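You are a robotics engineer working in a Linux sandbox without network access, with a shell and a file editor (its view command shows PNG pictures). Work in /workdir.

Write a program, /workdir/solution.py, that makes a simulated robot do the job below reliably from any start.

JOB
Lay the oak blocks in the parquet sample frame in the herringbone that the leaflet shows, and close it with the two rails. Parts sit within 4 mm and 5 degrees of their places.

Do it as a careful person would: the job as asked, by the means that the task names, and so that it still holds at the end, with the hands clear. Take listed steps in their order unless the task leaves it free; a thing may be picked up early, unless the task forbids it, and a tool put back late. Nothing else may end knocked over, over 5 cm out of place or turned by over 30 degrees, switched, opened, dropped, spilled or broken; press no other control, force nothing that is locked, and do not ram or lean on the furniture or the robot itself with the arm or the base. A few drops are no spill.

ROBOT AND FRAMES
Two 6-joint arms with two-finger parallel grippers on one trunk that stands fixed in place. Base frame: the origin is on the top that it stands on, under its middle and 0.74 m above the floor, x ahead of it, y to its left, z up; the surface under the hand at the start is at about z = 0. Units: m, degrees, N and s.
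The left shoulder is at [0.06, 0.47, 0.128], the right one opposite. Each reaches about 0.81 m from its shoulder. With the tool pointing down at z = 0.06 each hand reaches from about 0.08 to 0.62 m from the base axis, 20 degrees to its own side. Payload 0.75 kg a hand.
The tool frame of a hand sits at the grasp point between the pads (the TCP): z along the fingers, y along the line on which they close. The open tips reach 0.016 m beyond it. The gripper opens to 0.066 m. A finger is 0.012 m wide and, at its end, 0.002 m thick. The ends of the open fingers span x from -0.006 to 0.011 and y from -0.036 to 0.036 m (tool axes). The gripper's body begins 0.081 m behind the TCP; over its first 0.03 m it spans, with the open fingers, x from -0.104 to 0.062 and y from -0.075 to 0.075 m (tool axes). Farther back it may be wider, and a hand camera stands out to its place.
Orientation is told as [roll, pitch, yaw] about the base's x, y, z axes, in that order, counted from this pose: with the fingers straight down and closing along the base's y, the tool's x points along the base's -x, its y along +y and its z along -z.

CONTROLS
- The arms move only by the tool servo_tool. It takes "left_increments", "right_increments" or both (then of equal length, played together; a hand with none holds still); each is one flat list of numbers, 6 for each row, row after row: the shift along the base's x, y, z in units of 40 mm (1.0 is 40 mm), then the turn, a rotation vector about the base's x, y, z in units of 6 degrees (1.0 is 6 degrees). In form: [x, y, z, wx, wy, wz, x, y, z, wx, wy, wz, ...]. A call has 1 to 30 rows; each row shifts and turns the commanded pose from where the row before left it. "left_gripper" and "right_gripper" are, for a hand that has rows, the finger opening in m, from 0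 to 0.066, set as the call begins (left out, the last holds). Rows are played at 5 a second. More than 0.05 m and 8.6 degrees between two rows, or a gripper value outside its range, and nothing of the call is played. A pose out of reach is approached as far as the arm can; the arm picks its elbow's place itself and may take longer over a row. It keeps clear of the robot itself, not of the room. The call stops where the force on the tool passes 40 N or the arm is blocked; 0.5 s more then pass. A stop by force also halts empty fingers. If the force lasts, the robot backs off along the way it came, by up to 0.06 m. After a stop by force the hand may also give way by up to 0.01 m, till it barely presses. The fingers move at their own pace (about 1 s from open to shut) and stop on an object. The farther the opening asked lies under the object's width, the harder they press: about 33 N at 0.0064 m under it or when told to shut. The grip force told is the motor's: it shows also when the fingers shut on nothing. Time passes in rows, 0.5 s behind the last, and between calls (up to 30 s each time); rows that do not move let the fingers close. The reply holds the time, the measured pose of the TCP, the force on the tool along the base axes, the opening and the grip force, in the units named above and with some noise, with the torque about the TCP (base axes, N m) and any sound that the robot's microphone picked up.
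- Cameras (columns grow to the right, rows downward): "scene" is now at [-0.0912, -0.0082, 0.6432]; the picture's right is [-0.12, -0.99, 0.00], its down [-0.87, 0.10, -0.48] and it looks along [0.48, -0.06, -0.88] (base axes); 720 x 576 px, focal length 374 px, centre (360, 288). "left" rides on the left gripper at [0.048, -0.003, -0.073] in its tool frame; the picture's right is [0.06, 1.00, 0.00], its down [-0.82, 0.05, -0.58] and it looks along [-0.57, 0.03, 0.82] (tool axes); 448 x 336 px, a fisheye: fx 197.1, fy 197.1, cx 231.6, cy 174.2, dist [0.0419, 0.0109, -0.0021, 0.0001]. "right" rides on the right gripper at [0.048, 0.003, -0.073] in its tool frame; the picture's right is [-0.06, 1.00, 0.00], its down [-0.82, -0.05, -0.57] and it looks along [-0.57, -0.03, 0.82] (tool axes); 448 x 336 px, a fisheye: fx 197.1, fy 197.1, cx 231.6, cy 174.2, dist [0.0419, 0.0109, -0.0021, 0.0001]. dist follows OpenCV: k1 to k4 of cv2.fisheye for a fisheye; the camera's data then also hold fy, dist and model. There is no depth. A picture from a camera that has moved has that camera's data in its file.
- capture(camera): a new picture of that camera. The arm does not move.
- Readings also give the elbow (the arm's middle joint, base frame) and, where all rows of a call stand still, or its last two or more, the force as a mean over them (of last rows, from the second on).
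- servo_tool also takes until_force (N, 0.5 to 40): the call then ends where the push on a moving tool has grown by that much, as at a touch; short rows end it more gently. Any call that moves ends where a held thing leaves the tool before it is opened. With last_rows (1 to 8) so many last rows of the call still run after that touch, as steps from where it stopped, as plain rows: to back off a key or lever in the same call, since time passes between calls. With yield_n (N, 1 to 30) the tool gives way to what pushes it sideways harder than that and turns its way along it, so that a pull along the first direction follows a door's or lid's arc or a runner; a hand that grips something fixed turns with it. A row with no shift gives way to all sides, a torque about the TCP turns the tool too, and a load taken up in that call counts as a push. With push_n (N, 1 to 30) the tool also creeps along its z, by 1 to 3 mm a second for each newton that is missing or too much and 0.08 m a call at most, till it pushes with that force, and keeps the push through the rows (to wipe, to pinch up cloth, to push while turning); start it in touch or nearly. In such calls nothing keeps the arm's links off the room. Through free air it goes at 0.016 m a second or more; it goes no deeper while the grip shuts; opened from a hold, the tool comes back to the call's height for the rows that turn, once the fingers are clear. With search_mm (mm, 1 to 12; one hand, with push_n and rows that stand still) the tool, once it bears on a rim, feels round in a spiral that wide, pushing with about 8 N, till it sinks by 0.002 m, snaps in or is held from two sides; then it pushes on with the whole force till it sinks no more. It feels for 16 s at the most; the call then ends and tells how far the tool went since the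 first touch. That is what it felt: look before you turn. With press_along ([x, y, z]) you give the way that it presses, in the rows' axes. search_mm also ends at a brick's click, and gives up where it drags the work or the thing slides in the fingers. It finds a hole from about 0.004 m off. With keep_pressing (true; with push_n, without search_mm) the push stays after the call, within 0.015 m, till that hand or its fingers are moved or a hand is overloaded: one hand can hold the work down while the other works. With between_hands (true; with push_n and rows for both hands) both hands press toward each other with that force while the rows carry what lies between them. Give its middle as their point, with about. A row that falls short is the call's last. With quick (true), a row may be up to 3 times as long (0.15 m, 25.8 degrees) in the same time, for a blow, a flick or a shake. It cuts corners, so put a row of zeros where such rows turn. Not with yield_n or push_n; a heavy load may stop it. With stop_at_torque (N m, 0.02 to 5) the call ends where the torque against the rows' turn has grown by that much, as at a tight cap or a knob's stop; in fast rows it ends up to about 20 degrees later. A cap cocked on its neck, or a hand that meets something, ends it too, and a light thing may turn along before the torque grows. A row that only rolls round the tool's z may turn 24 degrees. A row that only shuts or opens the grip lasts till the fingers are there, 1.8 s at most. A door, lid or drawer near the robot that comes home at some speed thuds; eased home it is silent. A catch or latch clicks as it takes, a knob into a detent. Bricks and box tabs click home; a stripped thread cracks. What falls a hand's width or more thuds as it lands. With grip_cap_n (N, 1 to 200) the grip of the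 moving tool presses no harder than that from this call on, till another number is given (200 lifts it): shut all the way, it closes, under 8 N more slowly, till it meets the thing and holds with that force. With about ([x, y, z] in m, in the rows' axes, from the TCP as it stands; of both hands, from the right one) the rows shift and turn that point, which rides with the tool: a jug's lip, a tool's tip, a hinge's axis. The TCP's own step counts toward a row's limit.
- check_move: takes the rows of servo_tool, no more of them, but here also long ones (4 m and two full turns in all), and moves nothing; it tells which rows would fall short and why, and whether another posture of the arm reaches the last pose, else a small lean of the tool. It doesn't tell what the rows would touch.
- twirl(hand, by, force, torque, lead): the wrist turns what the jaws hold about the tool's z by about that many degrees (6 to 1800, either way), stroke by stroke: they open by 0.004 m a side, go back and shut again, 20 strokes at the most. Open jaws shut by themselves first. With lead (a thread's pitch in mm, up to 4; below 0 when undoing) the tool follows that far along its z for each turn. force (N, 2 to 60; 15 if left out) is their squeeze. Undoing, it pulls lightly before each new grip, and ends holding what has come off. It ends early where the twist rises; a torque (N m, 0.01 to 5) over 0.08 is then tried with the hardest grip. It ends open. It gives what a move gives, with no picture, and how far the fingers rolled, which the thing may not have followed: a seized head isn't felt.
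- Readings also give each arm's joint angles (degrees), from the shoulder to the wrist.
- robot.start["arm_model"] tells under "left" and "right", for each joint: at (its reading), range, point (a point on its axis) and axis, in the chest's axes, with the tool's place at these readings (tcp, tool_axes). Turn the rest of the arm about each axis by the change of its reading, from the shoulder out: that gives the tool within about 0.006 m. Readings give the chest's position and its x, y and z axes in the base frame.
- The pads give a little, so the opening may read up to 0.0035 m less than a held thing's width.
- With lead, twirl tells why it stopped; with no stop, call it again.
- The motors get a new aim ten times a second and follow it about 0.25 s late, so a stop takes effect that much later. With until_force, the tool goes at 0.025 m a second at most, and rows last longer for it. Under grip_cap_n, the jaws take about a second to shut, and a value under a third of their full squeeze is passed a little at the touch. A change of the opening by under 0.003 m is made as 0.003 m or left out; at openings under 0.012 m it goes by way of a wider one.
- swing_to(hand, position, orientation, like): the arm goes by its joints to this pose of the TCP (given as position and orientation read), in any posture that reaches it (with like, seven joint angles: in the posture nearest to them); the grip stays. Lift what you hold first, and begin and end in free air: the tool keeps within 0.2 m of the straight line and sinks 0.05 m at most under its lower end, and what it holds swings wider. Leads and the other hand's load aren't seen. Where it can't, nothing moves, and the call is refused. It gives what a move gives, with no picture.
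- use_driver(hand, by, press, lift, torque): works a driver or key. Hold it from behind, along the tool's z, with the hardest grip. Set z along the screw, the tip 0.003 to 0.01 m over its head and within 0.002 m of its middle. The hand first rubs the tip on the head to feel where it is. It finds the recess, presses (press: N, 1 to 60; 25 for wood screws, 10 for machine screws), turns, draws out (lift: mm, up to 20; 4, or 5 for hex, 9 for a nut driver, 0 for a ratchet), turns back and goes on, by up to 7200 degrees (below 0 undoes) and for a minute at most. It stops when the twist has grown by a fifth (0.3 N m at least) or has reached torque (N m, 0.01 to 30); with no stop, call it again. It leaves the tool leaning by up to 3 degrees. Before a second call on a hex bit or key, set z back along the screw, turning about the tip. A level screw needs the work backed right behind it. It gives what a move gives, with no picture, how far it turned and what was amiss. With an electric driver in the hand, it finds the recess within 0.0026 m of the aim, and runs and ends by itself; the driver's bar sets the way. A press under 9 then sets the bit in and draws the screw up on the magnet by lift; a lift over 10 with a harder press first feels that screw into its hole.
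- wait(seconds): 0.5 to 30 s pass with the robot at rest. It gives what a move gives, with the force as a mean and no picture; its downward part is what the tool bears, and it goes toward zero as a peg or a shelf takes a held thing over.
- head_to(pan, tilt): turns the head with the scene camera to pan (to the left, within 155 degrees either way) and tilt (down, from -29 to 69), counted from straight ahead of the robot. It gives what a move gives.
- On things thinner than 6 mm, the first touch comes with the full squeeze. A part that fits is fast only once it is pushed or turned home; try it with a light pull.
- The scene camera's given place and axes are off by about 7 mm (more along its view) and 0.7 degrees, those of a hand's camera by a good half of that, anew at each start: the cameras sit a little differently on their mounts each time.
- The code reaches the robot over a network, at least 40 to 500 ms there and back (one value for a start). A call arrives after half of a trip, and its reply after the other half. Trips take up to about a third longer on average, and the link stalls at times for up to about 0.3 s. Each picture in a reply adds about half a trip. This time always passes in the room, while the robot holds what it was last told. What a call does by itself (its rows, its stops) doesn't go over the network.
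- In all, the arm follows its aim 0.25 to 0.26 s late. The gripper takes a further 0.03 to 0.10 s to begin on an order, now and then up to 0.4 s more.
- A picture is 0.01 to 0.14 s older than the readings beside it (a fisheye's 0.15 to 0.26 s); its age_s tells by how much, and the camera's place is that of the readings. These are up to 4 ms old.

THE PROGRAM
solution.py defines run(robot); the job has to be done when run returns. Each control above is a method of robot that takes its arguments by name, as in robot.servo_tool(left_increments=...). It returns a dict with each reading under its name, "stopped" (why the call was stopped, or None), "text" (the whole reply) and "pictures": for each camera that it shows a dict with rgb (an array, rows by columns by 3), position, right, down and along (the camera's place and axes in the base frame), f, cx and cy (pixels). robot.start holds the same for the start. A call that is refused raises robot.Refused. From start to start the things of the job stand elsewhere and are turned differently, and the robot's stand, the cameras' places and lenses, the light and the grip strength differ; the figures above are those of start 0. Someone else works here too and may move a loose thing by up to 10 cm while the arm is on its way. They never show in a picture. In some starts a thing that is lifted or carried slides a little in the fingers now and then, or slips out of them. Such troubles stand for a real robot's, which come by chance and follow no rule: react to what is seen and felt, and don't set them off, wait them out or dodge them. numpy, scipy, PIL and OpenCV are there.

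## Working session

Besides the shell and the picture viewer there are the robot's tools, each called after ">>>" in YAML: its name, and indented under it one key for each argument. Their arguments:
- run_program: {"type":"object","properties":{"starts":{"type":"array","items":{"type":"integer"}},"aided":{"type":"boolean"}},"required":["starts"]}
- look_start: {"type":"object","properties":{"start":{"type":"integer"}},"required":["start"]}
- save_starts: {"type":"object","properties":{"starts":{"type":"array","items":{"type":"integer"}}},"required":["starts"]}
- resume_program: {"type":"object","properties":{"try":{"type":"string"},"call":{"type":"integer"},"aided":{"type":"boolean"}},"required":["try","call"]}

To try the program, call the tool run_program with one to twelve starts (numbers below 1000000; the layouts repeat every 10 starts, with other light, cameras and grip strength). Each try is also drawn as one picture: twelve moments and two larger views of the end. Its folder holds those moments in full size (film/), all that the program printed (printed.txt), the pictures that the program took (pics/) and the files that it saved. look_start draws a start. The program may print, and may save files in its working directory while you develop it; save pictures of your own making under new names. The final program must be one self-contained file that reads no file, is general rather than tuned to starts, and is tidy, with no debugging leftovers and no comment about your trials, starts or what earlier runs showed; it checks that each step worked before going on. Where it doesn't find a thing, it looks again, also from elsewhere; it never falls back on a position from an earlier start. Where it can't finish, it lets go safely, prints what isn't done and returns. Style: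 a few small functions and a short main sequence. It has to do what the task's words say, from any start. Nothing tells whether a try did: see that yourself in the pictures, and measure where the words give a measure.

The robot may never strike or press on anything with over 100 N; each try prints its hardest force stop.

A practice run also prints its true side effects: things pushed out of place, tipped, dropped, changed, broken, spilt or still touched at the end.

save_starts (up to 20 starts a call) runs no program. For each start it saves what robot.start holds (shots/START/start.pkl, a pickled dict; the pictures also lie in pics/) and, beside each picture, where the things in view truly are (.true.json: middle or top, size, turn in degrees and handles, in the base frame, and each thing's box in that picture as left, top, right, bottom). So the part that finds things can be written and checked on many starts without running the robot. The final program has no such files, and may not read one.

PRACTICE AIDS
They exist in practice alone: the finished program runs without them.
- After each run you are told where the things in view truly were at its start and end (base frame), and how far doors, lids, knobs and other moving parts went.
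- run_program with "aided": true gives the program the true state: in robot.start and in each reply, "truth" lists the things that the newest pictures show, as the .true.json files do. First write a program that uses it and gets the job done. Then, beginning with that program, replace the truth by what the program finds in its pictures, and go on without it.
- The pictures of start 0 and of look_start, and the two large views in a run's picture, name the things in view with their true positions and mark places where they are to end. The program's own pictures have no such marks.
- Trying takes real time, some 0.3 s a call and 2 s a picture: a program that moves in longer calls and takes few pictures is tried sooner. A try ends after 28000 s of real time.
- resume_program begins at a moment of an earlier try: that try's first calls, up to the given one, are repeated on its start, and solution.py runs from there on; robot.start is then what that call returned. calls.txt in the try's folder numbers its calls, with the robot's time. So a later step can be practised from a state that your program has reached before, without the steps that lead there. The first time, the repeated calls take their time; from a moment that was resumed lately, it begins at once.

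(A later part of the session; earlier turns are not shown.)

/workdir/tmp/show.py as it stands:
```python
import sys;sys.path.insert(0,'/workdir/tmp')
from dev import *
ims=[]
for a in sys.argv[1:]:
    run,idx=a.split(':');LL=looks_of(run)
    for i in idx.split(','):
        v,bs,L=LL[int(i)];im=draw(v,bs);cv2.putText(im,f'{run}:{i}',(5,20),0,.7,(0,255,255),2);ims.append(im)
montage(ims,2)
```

```bash
cd /workdir; echo == 18; tail -22 runs/030_start18/dev.txt | cut -c1-220; echo == 122; grep -n "INJECT" -A60 runs/030_start122/dev.txt | cut -c1-240 | head -90
```

```text
== 18
637 look91 r  sup 0.97/245 corr [ 0.1  0.3 -0.5  0.  -0.   0. ] load 8/8+47/47 [ 0.2  1.2 16.2 -0.1 -0.   0.3] est-true [-0.3 -0.5  0.4 -0. ] TRUE-PLACE [ 0.4 -0.4 36.   0. ] 0.2s
642 look92 r  sup 0.95/248 corr [ 0.2  0.2  0.3  0.  -0.   0.1] load 7/9+40/45 [ 0.3  1.3 15.9 -0.3 -0.   0.6] est-true [-0.   0.4 -0.1 -0.1] TRUE-PLACE [ -6.6 -26.4  32.   -5. ] tilt 1 0.2s
647 look93 r  sup 0.92/230 corr [ 0.3  0.1  0.2 -0.  -0.   0. ] load 6/8+37/43 [-0.1  1.1 15.6 -0.5  0.1  0.7] est-true [-0.4 -0.4 -0.3 -0.6] TRUE-PLACE [ -5.6 -25.4  31.   -4. ] tilt 1 0.1s
656 look94 r  sup 0.92/582 corr [ 0.2 -0.2  0.3  0.   0.  -0. ] square light block 27/27+28/28 est-true [0.1 0.3 0.  0.4] TRUE-PLACE [-5.6 -7.4  0.   0. ] 0.2s
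659 look95 r  sup 0.95/363 corr [ 0.1  0.1  0.1 -0.  -0.  -0. ] 0.1s
672 look96 r  sup 0.93/587 corr [ 0.  -0.3  0.2  0.1  0.1  0. ] square light block 27/27+33/38 est-true [-0.1  0.1  0.  -0.2] TRUE-PLACE [-0.6 -0.4  0.   0. ] 0.2s
CHECKPOINT 672
678 look97 r  sup 0.95/604 corr [ 0.2 -0.  -0.1  0.   0.   0. ] long dark block 63/69+21/21 est-true [0.4 0.1 0.  0. ] TRUE-PLACE [-1.  -1.4  0.   0. ] 0.2s
686 look98 r  sup 0.97/611 corr [ 0.1 -0.2 -0.1 -0.   0.   0. ] long dark block 66/68+21/21 est-true [ 0.4  0.2  0.  -0.1] TRUE-PLACE [-1.  -0.4  0.   0. ] 0.2s
689 look99 r  sup 0.94/581 corr [-0.   0.   0.2  0.  -0.  -0. ] square light block 27/27+31/36 est-true [-0.1  0.2  0.  -0.1] TRUE-PLACE [-0.6 -0.4  0.   0. ] 0.2s
694 look100 l  sup 0.96/447 corr [ 0.5 -1.  -0.3  0.  -0.1 -0. ] short rail 115/115+6/6 est-true [ 1.1  0.9  0.  -0.3] 0.2s
701 look101 l  sup 0.96/232 corr [ 0.3 -0.5  0.3  0.  -0.1 -0.1] load 78/84+7/7 [ 1.3  0.1 11.3  0.  -0.3  0. ] est-true [ 1.9  1.2 -0.5  0. ] 0.1s
704 look102 l  sup 0.97/210 corr [ 0.1  0.   0.7 -0.   0.1  0.1] load 79/83+7/7 [ 0.9 -0.  11.6  0.  -0.5  0.1] est-true [-0.5 -1.3 -0.6  0.1] tilt 1 0.3s
714 look103 r  sup 0.91/371 corr [-0.2 -0.2  0.5 -0.   0.  -0. ] short rail 117/117+6/6 est-true [-1.1  0.7  0.   0.5] 0.3s
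720 look104 r  sup 0.96/138 corr [-0.4 -0.   0.6  0.1  0.1 -0. ] load 68/74+7/7 [ 2.5  1.2 16.9  0.1  0.1  0.1] est-true [-0.8  0.5  0.4  0.6] 0.3s
INJECT drop short rail [174.6 -34.3  57.8] call 721
Trying again: the short rail slipped out of the right hand.
CHECKPOINT 723
730 look105 r  sup 0.94/727 corr [ 0.5  0.4 -0.4  0.  -0.1 -0. ] short rail 127/127+18/18 TILT 13 est-true [ 1.4 -0.4  1.1 -0.6] 1.4s
733 look106 r  sup 0.87/737 corr [ 0.1 -0.1 -0.4 -0.   0.   0. ] long dark block 64/68+20/20 est-true [ 0.3  0.1  0.  -0. ] TRUE-PLACE [-1.  -0.4  0.   0. ] 0.3s
736 look107 r  sup 0.96/578 corr [-0.3 -0.1  0.   0.  -0.   0. ] square light block 27/27+33/36 est-true [-0.1  0.1  0.  -0.3] TRUE-PLACE [-0.6 -0.4  0.   0. ] 0.2s
739 look108 r  sup 0.93/592 corr [-0.1  0.4  0.2 -0.1 -0.  -0. ] short rail 117/117+6/6 TILT 5 est-true [ 1.4  2.4 -2.4 -0.2] 0.4s
== 122
23:INJECT drop short dark block [359.  198.1  55.7] call 93
24-   # 94 MOVED short dark oak block [0.365, 0.212, 0.022] 2.0 t 183.5
25-Trying again: the short dark block slipped out of the left hand.
26-CHECKPOINT 95
27-113 look17 l FAIL sup 0.75/490 corr [0.2 0.  0.1 0.  0.  0. ] short dark block 6/56+3/26 est-true [ 17.9   0.1  -2.  -37. ] tilt 136 1.1s
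28-116 look18 l  sup 0.94/610 corr [ 0.1 -1.  -0.4  0.  -0.   0.1] short dark block 25/26+43/44 TILT 45 est-true [ 0.   0.2 -1.   0.1] tilt 136 1.0s
29-120 look19 l  sup 0.83/404 corr [-0.4  0.2  0.8  0.1 -0.1  0.1] short dark block 30/30+42/45 TILT 43 est-true [-0.8  0.5 -0.5 -1.7] tilt 136 0.1s
30-   # 122 ['stops so far: 1, the hardest at 40 N', 'stopped in row 4 (left hand): the force on the tool passed its limit at 40 N (the readings are from after the stop); the commanded pose is now the measured one']
31-Trying again: the left arm was stopped on its way.
32-CHECKPOINT 122
33-142 look20 l FAIL sup 0.77/486 corr [ 0.1 -0.2 -0.2 -0.  -0.  -0. ] short dark block 6/56+3/25 est-true [ 17.9   0.1  -2.  -37. ] tilt 136 1.3s
34-146 look21 l FAIL sup 0.19/125 corr [ 0.5  0.4  0.2  0.1 -0.   0. ] short dark block 0/68+0/32 est-true [-103.7  439.7   -2.   -30.1] tilt 136 0.2s
35-150 look22 l  sup 0.93/599 corr [ 0.1 -0.2 -0.1 -0.  -0.  -0. ] short dark block 24/25+41/42 TILT 45 est-true [ 0.2 -0.1 -2.   0.1] tilt 136 1.0s
36-154 look23 l FAIL sup 0.80/350 corr [-0.4 -0.2  0.3 -0.1 -0.1 -0. ] short dark block 31/31+26/29 TILT 44 est-true [-0.9 -0.2  0.1 -0. ] tilt 136 0.1s
37-Trying again: a long dark block is no longer where it was.
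38-CHECKPOINT 154
39-171 look24 l FAIL sup 0.72/436 corr [ 0.1 -0.1  0.1 -0.  -0.   0. ] short dark block 5/54+2/24 est-true [ 17.9   0.1  -2.  -37. ] tilt 136 1.0s
40-174 look25 l  sup 0.94/549 corr [-0.2  0.2  0.3 -0.2  0.1  0.1] short dark block 25/26+40/43 TILT 45 est-true [-0.5 -0.  -0.9  0.2] tilt 136 1.1s
41-177 look26 l FAIL sup 0.86/401 corr [ 0.1  0.5 -0.1  0.  -0.1 -0. ] long dark block 7/34+4/7 TILT 42 est-true [-13.2  64.2  14.7   2.3] TRUE-PLACE [-1.  -0.6  0.   0. ] 1.4s
42-180 look27 l FAIL sup 0.83/450 corr [ 0.1 -0.1  0.1 -0.  -0.   0. ] long dark block 29/47+0/17 est-true [33.9 88.1 -2.   4.8] TRUE-PLACE [-1.  -0.6  0.   0. ] 1.5s
43-183 look28 l FAIL sup 0.85/386 corr [ 0.1 -0.1  0.1 -0.  -0.   0. ] long dark block 2/13+0/22 est-true [34.  64.1 -2.  -1.9] TRUE-PLACE [-1.  -0.6  0.   0. ] 1.1s
44-186 look29 l  sup 0.96/448 corr [ 0.1 -0.3 -0.2  0.   0.   0. ] long dark block 42/43+14/14 est-true [ 0.5  0.7  0.  -0.3] TRUE-PLACE [-1.  -0.6  0.   0. ] 1.1s
45-189 look30 l  sup 0.95/430 corr [ 0.2  0.4 -0.2  0.  -0.1 -0. ] long dark block 75/89+29/33 est-true [0.3 0.3 0.  0.4] TRUE-PLACE [-1.  -0.6  0.   0. ] 0.1s
46-CHECKPOINT 189
47-197 look31 l  sup 0.87/415 corr [-0.4  0.   0.2  0.   0.   0. ] short dark block 29/29+40/43 TILT 44 est-true [-1.1  0.5 -0.4 -0.6] tilt 136 0.1s
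48-   # 200 ['stops so far: 2, the hardest at 51 N', 'stopped in row 5 (left hand): the force on the tool passed its limit at 51 N (the readings are from after the stop); the commanded pose is now the measured one']
49-Trying again: the left arm was stopped on its way.
50-CHECKPOINT 200
51-219 look32 l  sup 0.91/542 corr [-0.4  0.1  0.6 -0.   0.1  0. ] short dark block 24/25+29/30 TILT 45 est-true [-0.7  0.4 -0.3  0.1] tilt 136 0.9s
52-223 look33 l  sup 0.89/407 corr [-0.1 -0.  -0.5 -0.   0.  -0. ] short dark block 44/64+29/30 TILT 45 est-true [-0.7  1.1 -1.2 -1.6] tilt 136 0.1s
53-228 look34 l  sup 0.92/589 corr [ 0.1  0.3 -0.2  0.  -0.  -0.2] short dark block 33/36+43/50 TILT 44 est-true [ 0.4  0.1 -0.1  1.5] tilt 136 0.2s
54-   # 232 ['stops so far: 3, the hardest at 52 N', 'stopped in row 4 (left hand): the force on the tool passed its limit at 52 N (the readings are from after the stop); the commanded pose is now the measured one']
55-Trying again: the left arm was stopped on its way.
56-CHECKPOINT 232
57-253 look35 l  sup 0.88/528 corr [ 0.2 -0.1  0.6 -0.2  0.1  0.1] short dark block 43/45+28/43 TILT 28 est-true [-1.   0.6  3.5  1. ] tilt 136 1.0s
58-256 look36 l  sup 0.86/506 corr [ 0.5  0.5 -0.3 -0.3  0.1  0.5] short dark block 30/35+9/22 TILT 28 est-true [-1.2  1.4  1.7 -2.6] tilt 136 0.1s
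59-260 look37 l FAIL sup 0.81/532 corr [-0.2  0.1 -0.2  0.   0.1  0. ] short dark block 15/27+6/26 TILT 28 est-true [-1.2  1.4  1.7 -2.6] tilt 136 0.2s
60-Trying again: the left camera does not show the short dark block.
61-CHECKPOINT 260
62-277 look38 l  sup 0.86/443 corr [ 1.   0.2  0.1  0.  -0.  -0. ] short dark block 23/28+6/14 est-true [ 204.7 -208.6   -2.   -13.2] tilt 136 0.3s
63-Trying again: no hand can take the short dark block.
64-CHECKPOINT 277
65-294 look39 l  sup 0.92/525 corr [ 0.1  0.2 -0.2 -0.   0.1  0. ] short dark block 40/45+16/31 TILT 28 est-true [-0.4  0.8  2.7  0.9] tilt 136 1.0s
66-297 look40 l FAIL sup 0.87/522 corr [ 0.1  0.4 -0.1  0.   0.  -0. ] short dark block 30/47+10/22 TILT 28 est-true [-0.4  0.8  2.7  0.9] tilt 136 0.2s
67-Trying again: the left camera does not show the short dark block.
68-CHECKPOINT 297
69-314 look41 l  sup 0.94/540 corr [0.4 0.1 0.6 0.  0.  0. ] short dark block 25/25+45/45 TILT 46 est-true [-0.2  0.3 -0.4  0.2] tilt 136 0.9s
70-318 look42 l FAIL sup 0.80/438 corr [ 0.1  0.  -0.7  0.   0.1  0. ] short dark block 28/28+37/40 TILT 44 est-true [ 0.   0.7 -0.7 -0.2] tilt 136 0.1s
71-Trying again: a long dark block is no longer where it was.
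72-CHECKPOINT 318
73-335 look43 l  sup 0.91/469 corr [ 0.4  0.6  0.6  0.1  0.1 -0. ] short dark block 25/25+31/31 TILT 45 est-true [-0.3  0.3 -0.6  0.2] tilt 136 0.8s
74-338 look44 l  sup 0.97/478 corr [ 0.1 -0.4 -0.1 -0.  -0.   0. ] long dark block 43/43+12/13 est-true [ 0.8 -0.3  0.   0.2] TRUE-PLACE [-1.  -2.6  0.   0. ] 1.1s
75-341 look45 l  sup 0.96/431 corr [ 0.2  0.  -0.3  0.  -0.   0. ] long dark block 80/90+35/36 est-true [ 0.5 -0.3  0.   0.1] TRUE-PLACE [-1.  -2.6  0.   0. ] 0.1s
76-349 look46 l  sup 0.96/474 corr [-0.1  0.2 -0.1  0.  -0.   0. ] long dark block 78/88+31/33 est-true [0.4 0.7 0.  0.1] TRUE-PLACE [-1.  -0.6  0.   0. ] 0.1s
77-CHECKPOINT 349
78-357 look47 l FAIL sup 0.79/277 corr [-0.1 -0.2  0.3 -0.  -0.  -0. ] short dark block 32/32+26/28 TILT 45 est-true [-0.7 -0.   0.1 -0.2] tilt 136 0.1s
79-Trying again: a long dark block is no longer where it was.
80-CHECKPOINT 357
81-372 look48 l  sup 0.91/403 corr [-0.1 -0.1  0.4 -0.   0.  -0.1] long dark block 43/43+14/15 est-true [0.1 0.3 1.7 0.2] TRUE-PLACE [-1.  -0.6  0.   0. ] 1.1s
82-375 look49 l  sup 0.95/506 corr [ 0.2  0.3  0.5  0.  -0.1  0. ] short dark block 24/25+44/44 TILT 44 est-true [-0.6  0.6 -0.  -0. ] tilt 136 0.9s
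83-378 look50 l  sup 0.95/433 corr [ 0.2 -0.3 -0.6  0.1 -0.  -0. ] long dark block 77/91+30/33 est-true [-0.1  0.   1.7  0. ] TRUE-PLACE [-1.  -0.6  0.   0. ] 0.1s
--
118:INJECT drop long light block [144.4 -22.6  57.3] call 549
119-   # 550 MOVED long light oak block [0.145, -0.022, 0.01] 85.0 t 1008.1
120-Trying again: the long light block slipped out of the right hand.
121-CHECKPOINT 551
122-558 look73 r  sup 0.94/494 corr [-0.  -0.  -0.   0.1  0.  -0.1] long light block 93/93+28/28 est-true [-0.1 -0.4  0.   0.5] 0.3s
123-561 look74 r  sup 0.92/262 corr [-0.2 -0.2 -0.4 -0.   0.1  0. ] long light block 92/92+28/28 est-true [-0.1 -0.3  0.   0.5] 0.2s
124-567 look75 r  sup 0.87/102 corr [-0.3 -0.   1.   0.1  0.   0. ] load 89/93+30/40 [ 1.7 -0.5 10.7 -0.1 -0.5 -0. ] est-true [ 0.  -0.1  0.4  0.4] 0.2s
125-570 look76 r  sup 0.97/162 corr [ 0.3  0.6  0.7  0.1 -0.1  0. ] load 62/65+24/24 [ 1.9 -0.3 10.7 -0.1 -0.6  0. ] est-true [ 0.1  0.2 -0.7 -0. ] TRUE-PLACE [-1.7  1.2 39.   0. ] tilt 1 0.1s
126-578 look77 r  sup 0.97/424 corr [ 0.1  0.1  0.  -0.   0.  -0.1] long light block 59/60+21/22 est-true [-0.2  0.3  0.   0.1] TRUE-PLACE [-11.7  -6.8   0.    0. ] 0.2s
127-591 look78 r  sup 0.96/380 corr [ 0.2  0.3  0.2 -0.   0.  -0. ] long light block 58/58+23/25 est-true [ 0.4 -0.3  0.   0.1] TRUE-PLACE [-0.7  0.2  0.   0. ] 0.2s
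128-CHECKPOINT 591
129-597 look79 r  sup 0.98/553 corr [ 0.4  0.7  0.1  0.2 -0.1  0. ] long light block 93/93+28/28 est-true [-0.  -0.5  0.   0.3] 0.2s
130-604 look80 r  sup 0.95/277 corr [ 0.   0.   0.3 -0.  -0.1 -0. ] load 89/92+40/40 [ 2.3  0.8 10.4 -0.  -0.1  0. ] est-true [-0.3  0.1  0.4  0.1] 0.1s
131-607 look81 r  sup 1.00/213 corr [ 0.1 -0.1  0.1 -0.   0.   0. ] load 40/41+22/22 [ 1.4 -0.2 10.6 -0.1 -0.1  0.3] est-true [-0.4 -0.  -0.5 -0.3] TRUE-PLACE [ 2.   0.5 35.   0. ] tilt 2 0.2s
132-615 look82 r  sup 0.99/508 corr [ 0.1  0.1 -0.   0.   0.1 -0. ] long light block 59/60+20/20 est-true [-0.   0.2  0.   0.1] TRUE-PLACE [-11.   -6.5   0.    0. ] 0.1s
133-628 look83 r  sup 0.99/438 corr [ 0.   0.   0.1  0.   0.  -0. ] long light block 33/34+18/18 est-true [-0.1  0.4  0.  -0.1] TRUE-PLACE [ 0.1 -0.5  0.   0. ] 0.2s
134-CHECKPOINT 628
135-633 look84 l  sup 0.93/432 corr [ 0.4 -0.3 -0.5 -0.1 -0.2  0.1] long light block 98/98+30/30 est-true [-0.9  0.7  0.  -0.4] 0.1s
136-639 look85 l  sup 0.91/230 corr [ 0.2  0.2  0.4 -0.  -0.1  0. ] load 91/92+16/18 [ 2.9  0.3 11.6 -0.  -0.1 -0.1] est-true [-0.8  2.   0.6  0.5] 0.1s
137-642 look86 l  sup 1.00/210 corr [-0.3  0.4 -0.2  0.   0.1  0.1] load 39/43+15/15 [ 1.2  0.2 12.   0.2 -0.3 -0.1] est-true [-0.2  2.1 -0.7 -0. ] TRUE-PLACE [ 1.7  1.7 35.   0. ] tilt 2 0.1s
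138-650 look87 l  sup 0.97/497 corr [ 0.2  0.1  0.4  0.  -0.  -0.1] long light block 62/64+22/23 est-true [-0.   0.6  0.  -0.2] TRUE-PLACE [-12.3 -10.2   0.    0. ] 0.2s
139-663 look88 l  sup 0.97/423 corr [ 0.1  0.2  0.2 -0.  -0.  -0. ] long light block 36/37+18/19 est-true [-0.2  0.5  0.   0.5] TRUE-PLACE [-1.3 -1.3  0.  -1. ] 0.1s
140-671 look89 l  sup 0.97/406 corr [-0.1 -0.4  0.   0.   0.  -0. ] long light block 35/36+14/14 est-true [-0.1 -0.2  0.   0.4] TRUE-PLACE [-0.3 -1.3  0.   0. ] 0.1s
141-679 look90 l  sup 0.97/417 corr [ 0.1  0.2  0.2  0.   0.  -0. ] long light block 37/38+14/14 est-true [ 0.3 -0.2  0.  -0.1] TRUE-PLACE [-1.3 -0.3  0.   0. ] 0.1s
142-CHECKPOINT 679
143-685 look91 l  sup 0.97/200 corr [-0.2  0.3 -0.8 -0.  -0.1 -0. ] long light block 98/98+29/29 est-true [-0.9  2.4  0.  -0.5] 0.1s
144-691 look92 l  sup 0.93/67 corr [ 0.1  0.1  0.2  0.   0.  -0. ] load 91/93+23/26 [ 2.2  0.6 11.5  0.1 -9.2 -0.3] est-true [-0.3  2.8  0.2  0.2] tilt 10 0.1s
145-695 look93 l  sup 0.98/86 corr [-0.3 -0.4  0.8 -0.1  0.   0.1] load 82/90+38/38 [  2.3   0.   11.4   0.8 -29.   -1.5] est-true [-0.8  0.6  0.3 -0.5] tilt 20 0.1s
```

```bash
cd /workdir && tail -32 runs/030_start122/dev.txt | cut -c1-200 | uniq -c -f2| head -20; python tmp/show.py 030_start122:18,19,23,93
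```

```text
      1 Trying again: the left arm does not reach far enough.
      1 CHECKPOINT 701
      1 Trying again: the left arm does not reach far enough.
      1 CHECKPOINT 702
      1 Trying again: the left arm does not reach far enough.
      1 CHECKPOINT 703
      1 Trying again: the left arm does not reach far enough.
      1 CHECKPOINT 704
      1 Trying again: the left arm does not reach far enough.
      1 CHECKPOINT 705
      1 Trying again: the left arm does not reach far enough.
      1 CHECKPOINT 706
      1 Trying again: the left arm does not reach far enough.
      1 CHECKPOINT 707
      1 Trying again: the left arm does not reach far enough.
      1 CHECKPOINT 708
      1 Trying again: the left arm does not reach far enough.
      1 CHECKPOINT 709
      1 Trying again: the left arm does not reach far enough.
      1 CHECKPOINT 710
```

View /workdir/tmp/a.png

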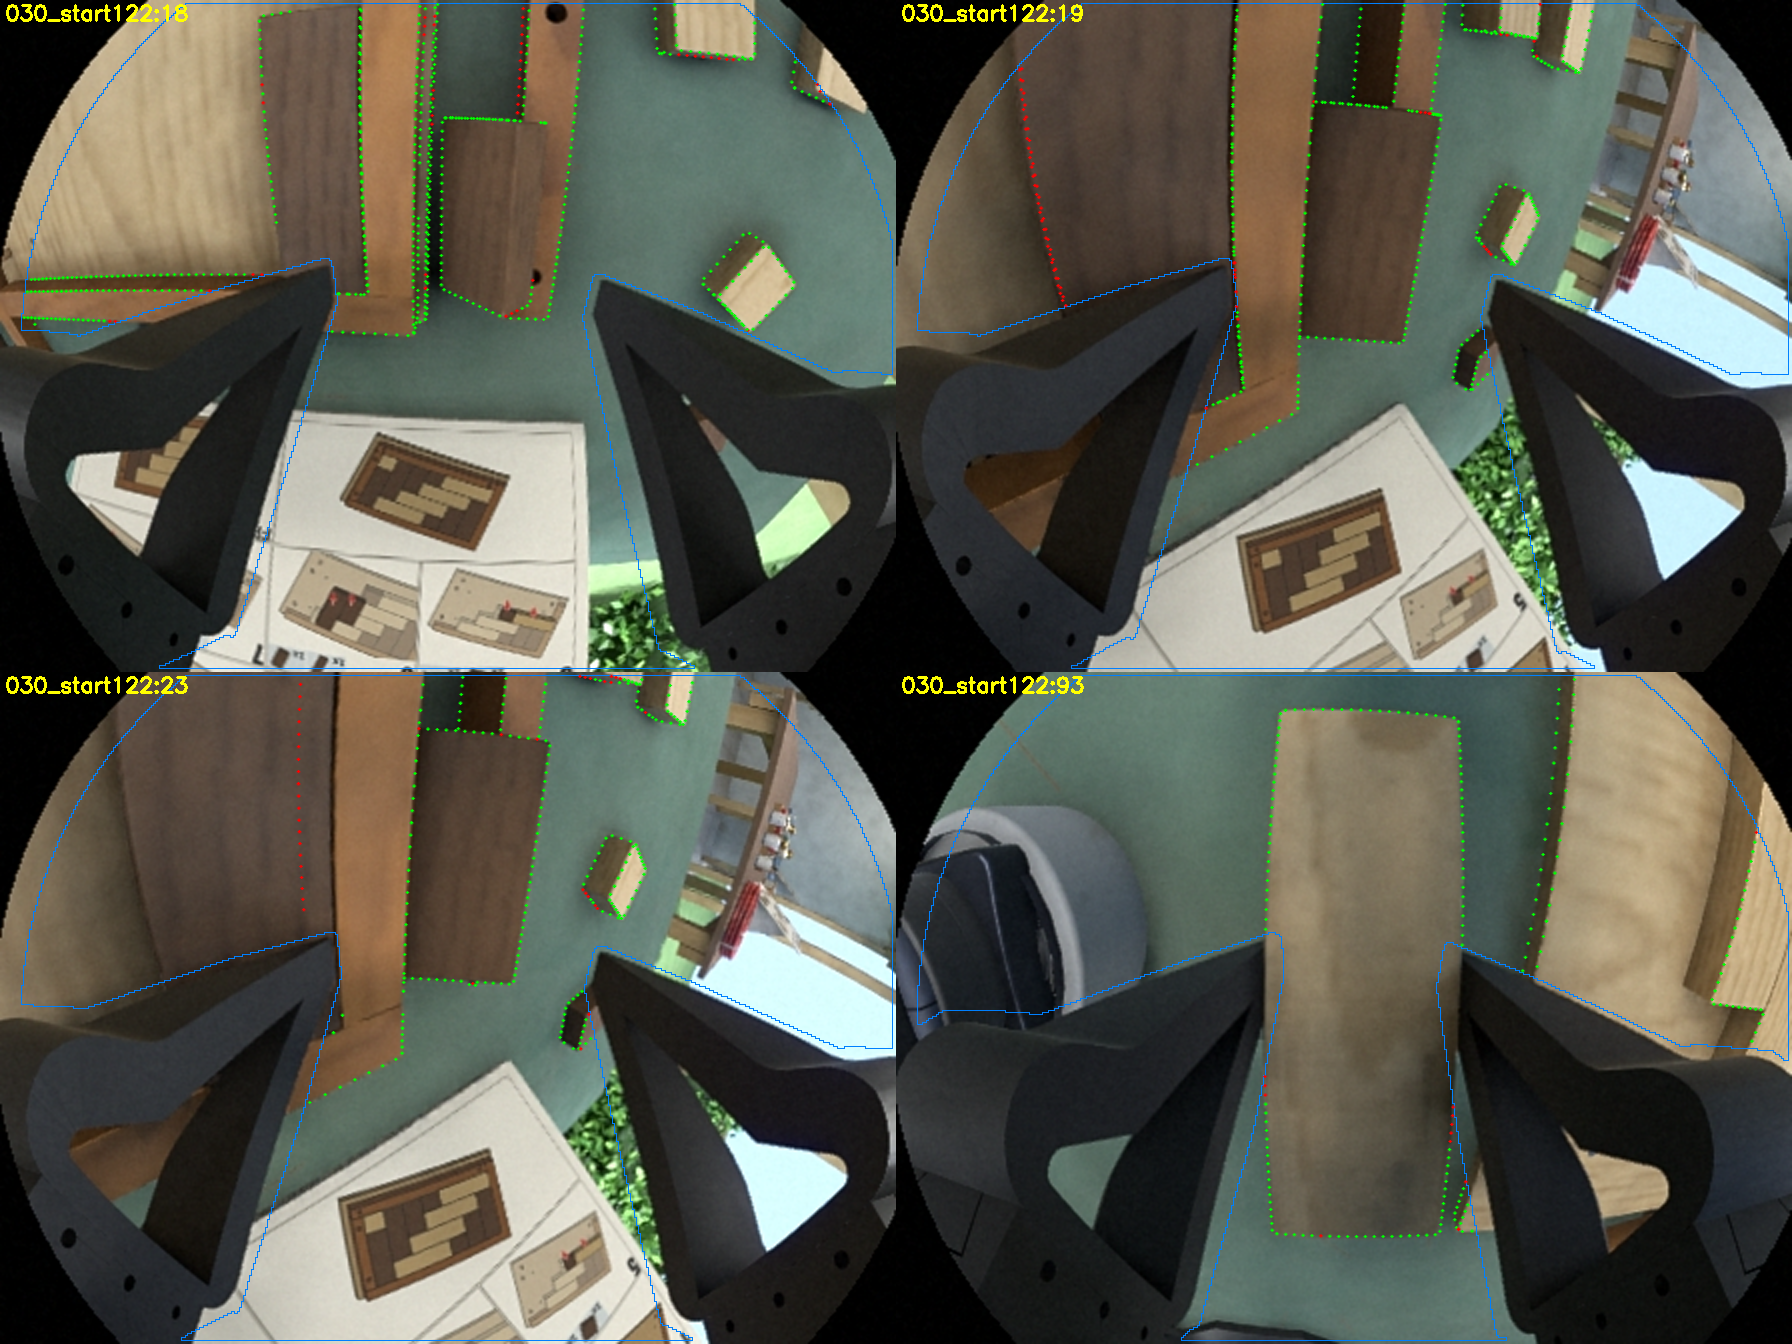

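```bash
cd /workdir && echo == 151; grep -n "INJECT drop square light" -A24 runs/030_start151/dev.txt | cut -c1-210 | head -30; echo == 169;  grep -n "INJECT drop long light" -A36 runs/030_start169/dev.txt | cut -c1-210 | head -40; echo == 133; grep -n "INJECT drop long rail" -A12 runs/030_start133/dev.txt | cut -c1-210 | head -20
```

```text
== 151
111:INJECT drop square light block [218.2 -72.9  61.3] call 619
112-   # 620 MOVED square light oak block [0.193, -0.08, 0.02] -42.0 t 1190.2
113-Trying again: the square light block slipped out of the right hand.
114-CHECKPOINT 621
115-639 look87 r FAIL sup 0.02/62 corr [-0.1  0.1 -0.2  0.1  0.1  0. ] square light block 1/31+0/31 est-true [  94.6 -521.1    0.    68.9] tilt 20 0.1s
116-643 look88 r  sup 0.93/619 corr [ 0.4 -0.1 -0.5 -0.   0.  -0. ] square light block 21/21+20/20 TILT 15 est-true [-0.4 -0.7 -0.7  2.8] tilt 20 1.3s
117-647 look89 r  sup 0.96/702 corr [-0.3 -0.2 -0.3 -0.   0.1  0. ] square light block 28/28+50/52 TILT 20 est-true [ 0.3 -0.3 -0.8  3.4] tilt 20 0.3s
118-653 look90 r  sup 0.99/489 corr [-0.2  0.4  0.2  0.  -0.  -0. ] load 4/7+40/40 [ 2.8 -0.8 11.1  0.   0.1 -0.1] est-true [ 0.1  0.9 -0.6  3.4] tilt 21 0.1s
119:INJECT drop square light block [135.9   0.   66.4] call 654
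120-   # 655 MOVED square light oak block [0.132, -0.002, 0.01] -10.0 t 1251.8
121-Trying again: the square light block slipped out of the right hand.
122-CHECKPOINT 656
123-665 look91 r  sup 0.92/500 corr [ 0.3 -0.7  0.2 -0.   0.  -0. ] square light block 28/29+38/38 est-true [-0.8  0.1  0.   0.2] 0.5s
124-668 look92 r  sup 0.98/407 corr [-0.1 -0.3  0.1 -0.   0.   0. ] square light block 42/42+41/41 est-true [-1.1 -0.   0.   0.2] 0.3s
125-674 look93 r  sup 0.97/242 corr [-0.1 -0.   0.4 -0.   0.1 -0. ] load 9/12+54/54 [ 2.6 -0.3 17.  -0.  -0.2 -0. ] est-true [-0.5  0.5 -0.2 -0. ] 0.2s
126-677 look94 r  sup 0.96/275 corr [-0.5  0.2 -0.9 -0.   0.   0.2] load 8/8+41/41 [ 2.   0.8 17.1 -0.  -0.1  0.1] est-true [-0.3 -0.3 -0.9 -0.4] TRUE-PLACE [-0.6  1.6 38.   0. ] tilt 2 0.2s
127-685 look95 r  sup 0.95/262 corr [ 0.2  0.4  0.3  0.  -0.   0. ] load 2/6+20/44 [ 1.8  0.4 17.2  0.  -0.1  0.1] est-true [-2.3  1.1 -2.1  0.5] TRUE-PLACE [-0.6 -8.4 33.  -2. ] tilt 29 0.2s
128-693 look96 r  sup 0.99/268 corr [ 0.2  0.2  0.4  0.1 -0.   0. ] load 2/9+20/44 [ 1.4  0.2 16.9  0.1  0.   0.2] est-true [-2.2  1.  -2.7 -0.4] TRUE-PLACE [-4.6 -8.4 34.   5. ] tilt 28 0.2s
129-701 look97 r  sup 0.97/268 corr [ 0.2  0.2  0.2 -0.  -0.1  0. ] load 2/7+18/42 [ 1.1 -0.  16.7  0.1  0.1  0.2] est-true [-2.5  0.6 -3.   0.1] TRUE-PLACE [-1.6 -6.4 35.   0. ] tilt 29 0.2s
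130-Trying again: the square light block did not go down to the board.
131-CHECKPOINT 707
132:INJECT drop square light block [138.3  -1.6  56.6] call 708
133-   # 709 MOVED square light oak block [0.146, -0.029, 0.021] 89.0 t 1348.4
134-Trying again: the square light block slipped out of the right hand.
135-CHECKPOINT 710
136-728 look98 r FAIL sup 0.82/639 corr [0.  0.2 0.1 0.1 0.1 0. ] square light block 4/31+2/30 est-true [ 1.6 -0.  -1.  37.6] tilt 90 0.4s
137-731 look99 r FAIL sup 0.80/626 corr [-0.1  0.1  0.1 -0.   0.   0. ] square light block 0/31+0/45 est-true [-12.5  26.   -1.    1.9] tilt 90 0.5s
138-Trying again: no square light block is to be seen.
139-CHECKPOINT 731
140-748 look100 r FAIL sup 0.83/644 corr [0.  0.2 0.1 0.  0.  0. ] square light block 4/31+4/32 est-true [ 1.6 -0.  -1.  37.6] tilt 90 0.4s
== 169
52:INJECT drop long light block [ 294.5 -203.3   55.6] call 277
53-   # 278 MOVED long light oak block [0.276, -0.193, 0.028] 22.0 t 518.3
54-Trying again: the long light block slipped out of the right hand.
55-CHECKPOINT 279
56-296 look40 r  sup 0.88/586 corr [ 0.4  0.3  0.1  0.  -0.1 -0. ] long light block 62/63+27/28 TILT 52 est-true [-1.   0.1  0.9  0.2] tilt 51 1.1s
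57-299 look41 r  sup 0.96/549 corr [-0.4  0.6 -0.5  0.1  0.   0.1] long light block 81/81+26/26 TILT 50 est-true [-0.8 -0.3  1.1  0.3] tilt 51 0.2s
58-304 look42 r  sup 0.97/268 corr [ 0.9 -0.1 -0.3 -0.1 -0.3 -0.1] long light block 86/86+26/26 TILT 51 est-true [-0.8 -0.3  1.   1. ] tilt 51 0.2s
59-   settle 3 False [ 0.3  0.9  4.   0.4 -0.   0.2]
60-Trying again: the fingers did not get down around the long light block.
61-CHECKPOINT 308
62-329 look43 r  sup 0.89/587 corr [-0.2  0.2  0.5  0.  -0.  -0. ] long light block 62/62+26/27 TILT 51 est-true [-0.8  0.1  0.8  0.2] tilt 51 1.2s
63-332 look44 r  sup 0.97/545 corr [-0.3  0.  -0.2 -0.   0.1  0. ] long light block 81/81+25/25 TILT 50 est-true [-0.7 -0.3  0.9  0.4] tilt 51 0.2s
64-337 look45 r  sup 0.98/269 corr [ 0.4  0.   0.1 -0.  -0.1  0.1] long light block 87/87+27/27 TILT 51 est-true [-0.5 -0.1  1.2  0.8] tilt 51 0.1s
65-   settle 5 False [-0.9  1.3  2.2  0.1 -0.1  0.1]
66-   # 344 ['stops so far: 1, the hardest at 40 N', 'stopped in row 4 (right hand): the force on the tool passed its limit at 40 N (the readings are from after the stop); the commanded pose is now the measured
67-Trying again: the right arm was stopped on its way.
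68-CHECKPOINT 344
69-365 look46 r  sup 0.89/579 corr [ 0.1  0.3  0.1  0.  -0.1 -0. ] long light block 61/61+26/26 TILT 52 est-true [-0.9  0.1  0.8  0.2] tilt 51 1.1s
70-368 look47 r  sup 0.96/544 corr [-0.2 -0.   0.1  0.   0.   0. ] long light block 81/81+25/25 TILT 50 est-true [-0.9 -0.1  1.3  0.2] tilt 51 0.2s
71-   # 373 ['stops so far: 2, the hardest at 40 N', 'stopped in row 3 (right hand): the force on the tool passed its limit at 40 N (the readings are from after the stop); the commanded pose is now the measured
72-Trying again: the right arm was stopped on its way.
73-CHECKPOINT 373
74-394 look48 r  sup 0.89/583 corr [ 0.1 -0.1  0.1 -0.  -0.  -0. ] long light block 62/62+26/26 TILT 38 EDGE est-true [-0.8  0.   1.4  0.2] tilt 51 1.8s
75-397 look49 r  sup 0.96/663 corr [-0.  -0.1  0.1  0.  -0.1  0.2] long light block 106/108+47/48 TILT 40 EDGE est-true [-0.8 -0.6  1.7  0.1] tilt 51 0.2s
76-403 look50 r  sup 0.91/236 corr [ 0.3 -0.2  0.2  0.  -0.1 -0. ] load 54/62+33/35 [-34.2   0.7  22.    0.6  -0.2  -0.1] est-true [-0.  -0.4  0.4  0.1] tilt 51 0.2s
77-407 look51 r  sup 0.88/32 corr [-0.   0.2 -0.  -0.1  0.   0.1] load 53/72+46/50 [-33.7  -0.6  22.2   0.3  -0.5  -0.1] est-true [ 0.4 -1.   2.5  0.2] tilt 127 0.1s
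78-Trying again: the long light block lay on its edge and was turned over.
79-CHECKPOINT 413
80-421 look52 r  sup 0.96/245 corr [-0.7 -2.1 -1.7 -0.1  0.2 -0.2] long light block 92/92+27/27 est-true [ -1.   -1.3 -11.    2.6] tilt 140 0.3s
81-424 look53 r  sup 0.97/235 corr [ 0.  -0.4 -0.1  0.   0.  -0. ] long light block 90/90+28/28 est-true [ -1.4  -1.5 -11.    2.5] tilt 140 0.1s
82-431 look54 r  sup 0.87/79 corr [ 0.2 -0.3  0.5 -0.1 -0.  -0. ] load 90/93+39/39 [ 2.6  0.5 12.1 -0.1 -0.1 -0. ] est-true [-0.4 -3.1  0.  -0.5] tilt 180 0.1s
83-435 look55 r  sup 0.99/226 corr [ 0.2  0.1  1.3  0.1 -0.   0. ] load 41/43+22/22 [ 1.6  0.9 12.1 -0.1 -0.3 -0.2] est-true [-0.2 -0.3 -0.1  0.1] TRUE-PLACE [-0.9  2.5 36.   0. ] tilt 180 0.1s
84-443 look56 r  sup 0.97/477 corr [-0.1 -0.1  0.3  0.   0.  -0.1] long light block 55/56+18/19 est-true [ 0.1 -0.4  0.  -0.5] TRUE-PLACE [-13.   -4.5   0.    0. ] tilt 180 0.1s
85-456 look57 r  sup 0.98/421 corr [-0.1  0.4 -0.   0.   0.  -0. ] long light block 32/33+15/17 est-true [-0.1 -0.2  0.   0.6] TRUE-PLACE [-0.9 -0.5  0.   0. ] tilt 180 0.2s
86-464 look58 r  sup 0.99/425 corr [-0.2  0.1  0.3  0.  -0.  -0. ] long light block 33/33+15/17 est-true [-0.2  0.   0.   0.3] TRUE-PLACE [ 0.1 -0.5  0.   0. ] tilt 180 0.1s
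87-CHECKPOINT 464
88-470 look59 l  sup 0.95/497 corr [ 0.3 -0.2 -0.3 -0.2 -0.1  0. ] long light block 92/92+28/28 est-true [-0.6  0.9 -0.  -0.3] 0.3s
== 133
142:INJECT drop long rail [225.4 -99.7  58. ] call 797
143-Trying again: the long rail slipped out of the right hand.
144-CHECKPOINT 799
145-807 look114 r  sup 0.92/724 corr [ 0.3  0.6  0.2  0.   0.  -0. ] long rail 126/131+0/0 EDGE est-true [-0.4 -0.1  0.   0. ] tilt 90 0.7s
146-810 look115 r  sup 0.97/612 corr [ 0.3  0.5 -0.5  0.  -0.  -0. ] long light block 39/40+23/23 est-true [-0.1 -0.3  0.   0.3] TRUE-PLACE [-0.6  0.   0.   0. ] 0.3s
147-818 look116 r  sup 0.99/613 corr [-0.  -0.2  0.1  0.   0.  -0. ] long light block 39/40+19/19 est-true [-0.2  0.8  0.   0.3] TRUE-PLACE [-0.6 -1.   0.   0. ] 0.3s
148-826 look117 r  sup 0.98/621 corr [-0.  -0.1  0.1  0.  -0.   0. ] long light block 36/37+22/22 est-true [-0.2  0.7  0.   0.2] TRUE-PLACE [-0.6 -1.   0.   0. ] 0.3s
149-829 look118 r  sup 0.98/692 corr [-0.2 -0.1 -0.1 -0.  -0.   0. ] square dark block 36/36+13/13 est-true [0.4 0.3 0.  0. ] TRUE-PLACE [-0.6 -0.5  0.   0. ] 0.3s
150-832 look119 r  sup 0.98/715 corr [ 0.   0.1  0.2  0.  -0.  -0. ] short dark block 12/12+36/36 est-true [0.4 0.5 0.  0.3] TRUE-PLACE [-0.4 -0.8  0.   0. ] 0.3s
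151-835 look120 r  sup 0.98/710 corr [ 0.  -0.2  0.   0.1 -0.1 -0. ] long dark block 25/25+34/34 est-true [-0.2 -0.4  0.   0.2] TRUE-PLACE [-0.3 -0.1  0.   0. ] 0.4s
152-838 look121 r  sup 0.98/689 corr [ 0.1 -0.1  0.   0.  -0.  -0.1] square light block 39/39+35/42 est-true [-0.4 -0.1  0.  -0.4] TRUE-PLACE [-0.6 -0.4  0.   0. ] 0.2s
153-842 look122 r  sup 0.95/375 corr [-0.2  0.1  0.1 -0.   0.  -0.1] 0.1s
154-851 look123 r  sup 0.97/695 corr [ 0.2 -0.  -0.1  0.   0.   0. ] square light block 38/38+38/42 est-true [-0.3 -0.   0.  -0.3] TRUE-PLACE [-0.6 -0.4  0.   0. ] 0.4s
```

```bash
cd /workdir && sed -n '155,162p' runs/030_start133/dev.txt | cut -c1-200; python tmp/show.py 030_start151:95,98 030_start169:42 030_start133:114
```

```text
855 look124 r  sup 0.92/318 corr [-0.2 -0.2  0.   0.   0.  -0. ] long rail 85/85+4/4 EDGE est-true [-0.7  0.5  0.  -0. ] tilt 90 0.3s
861 look125 r  sup 0.93/100 corr [-0.1  0.1  0.8  0.   0.1 -0. ] load 65/67+4/4 [ 2.2  0.1 11.4  0.  -0.2  0.2] est-true [-0.2  0.5  1.4  0. ] tilt 90 0.1s
Trying again: there is no room to put the long rail down.
CHECKPOINT 861
Trying again: there is no room to put the long rail down.
CHECKPOINT 861
Trying again: there is no room to put the long rail down.
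CHECKPOINT 861
```

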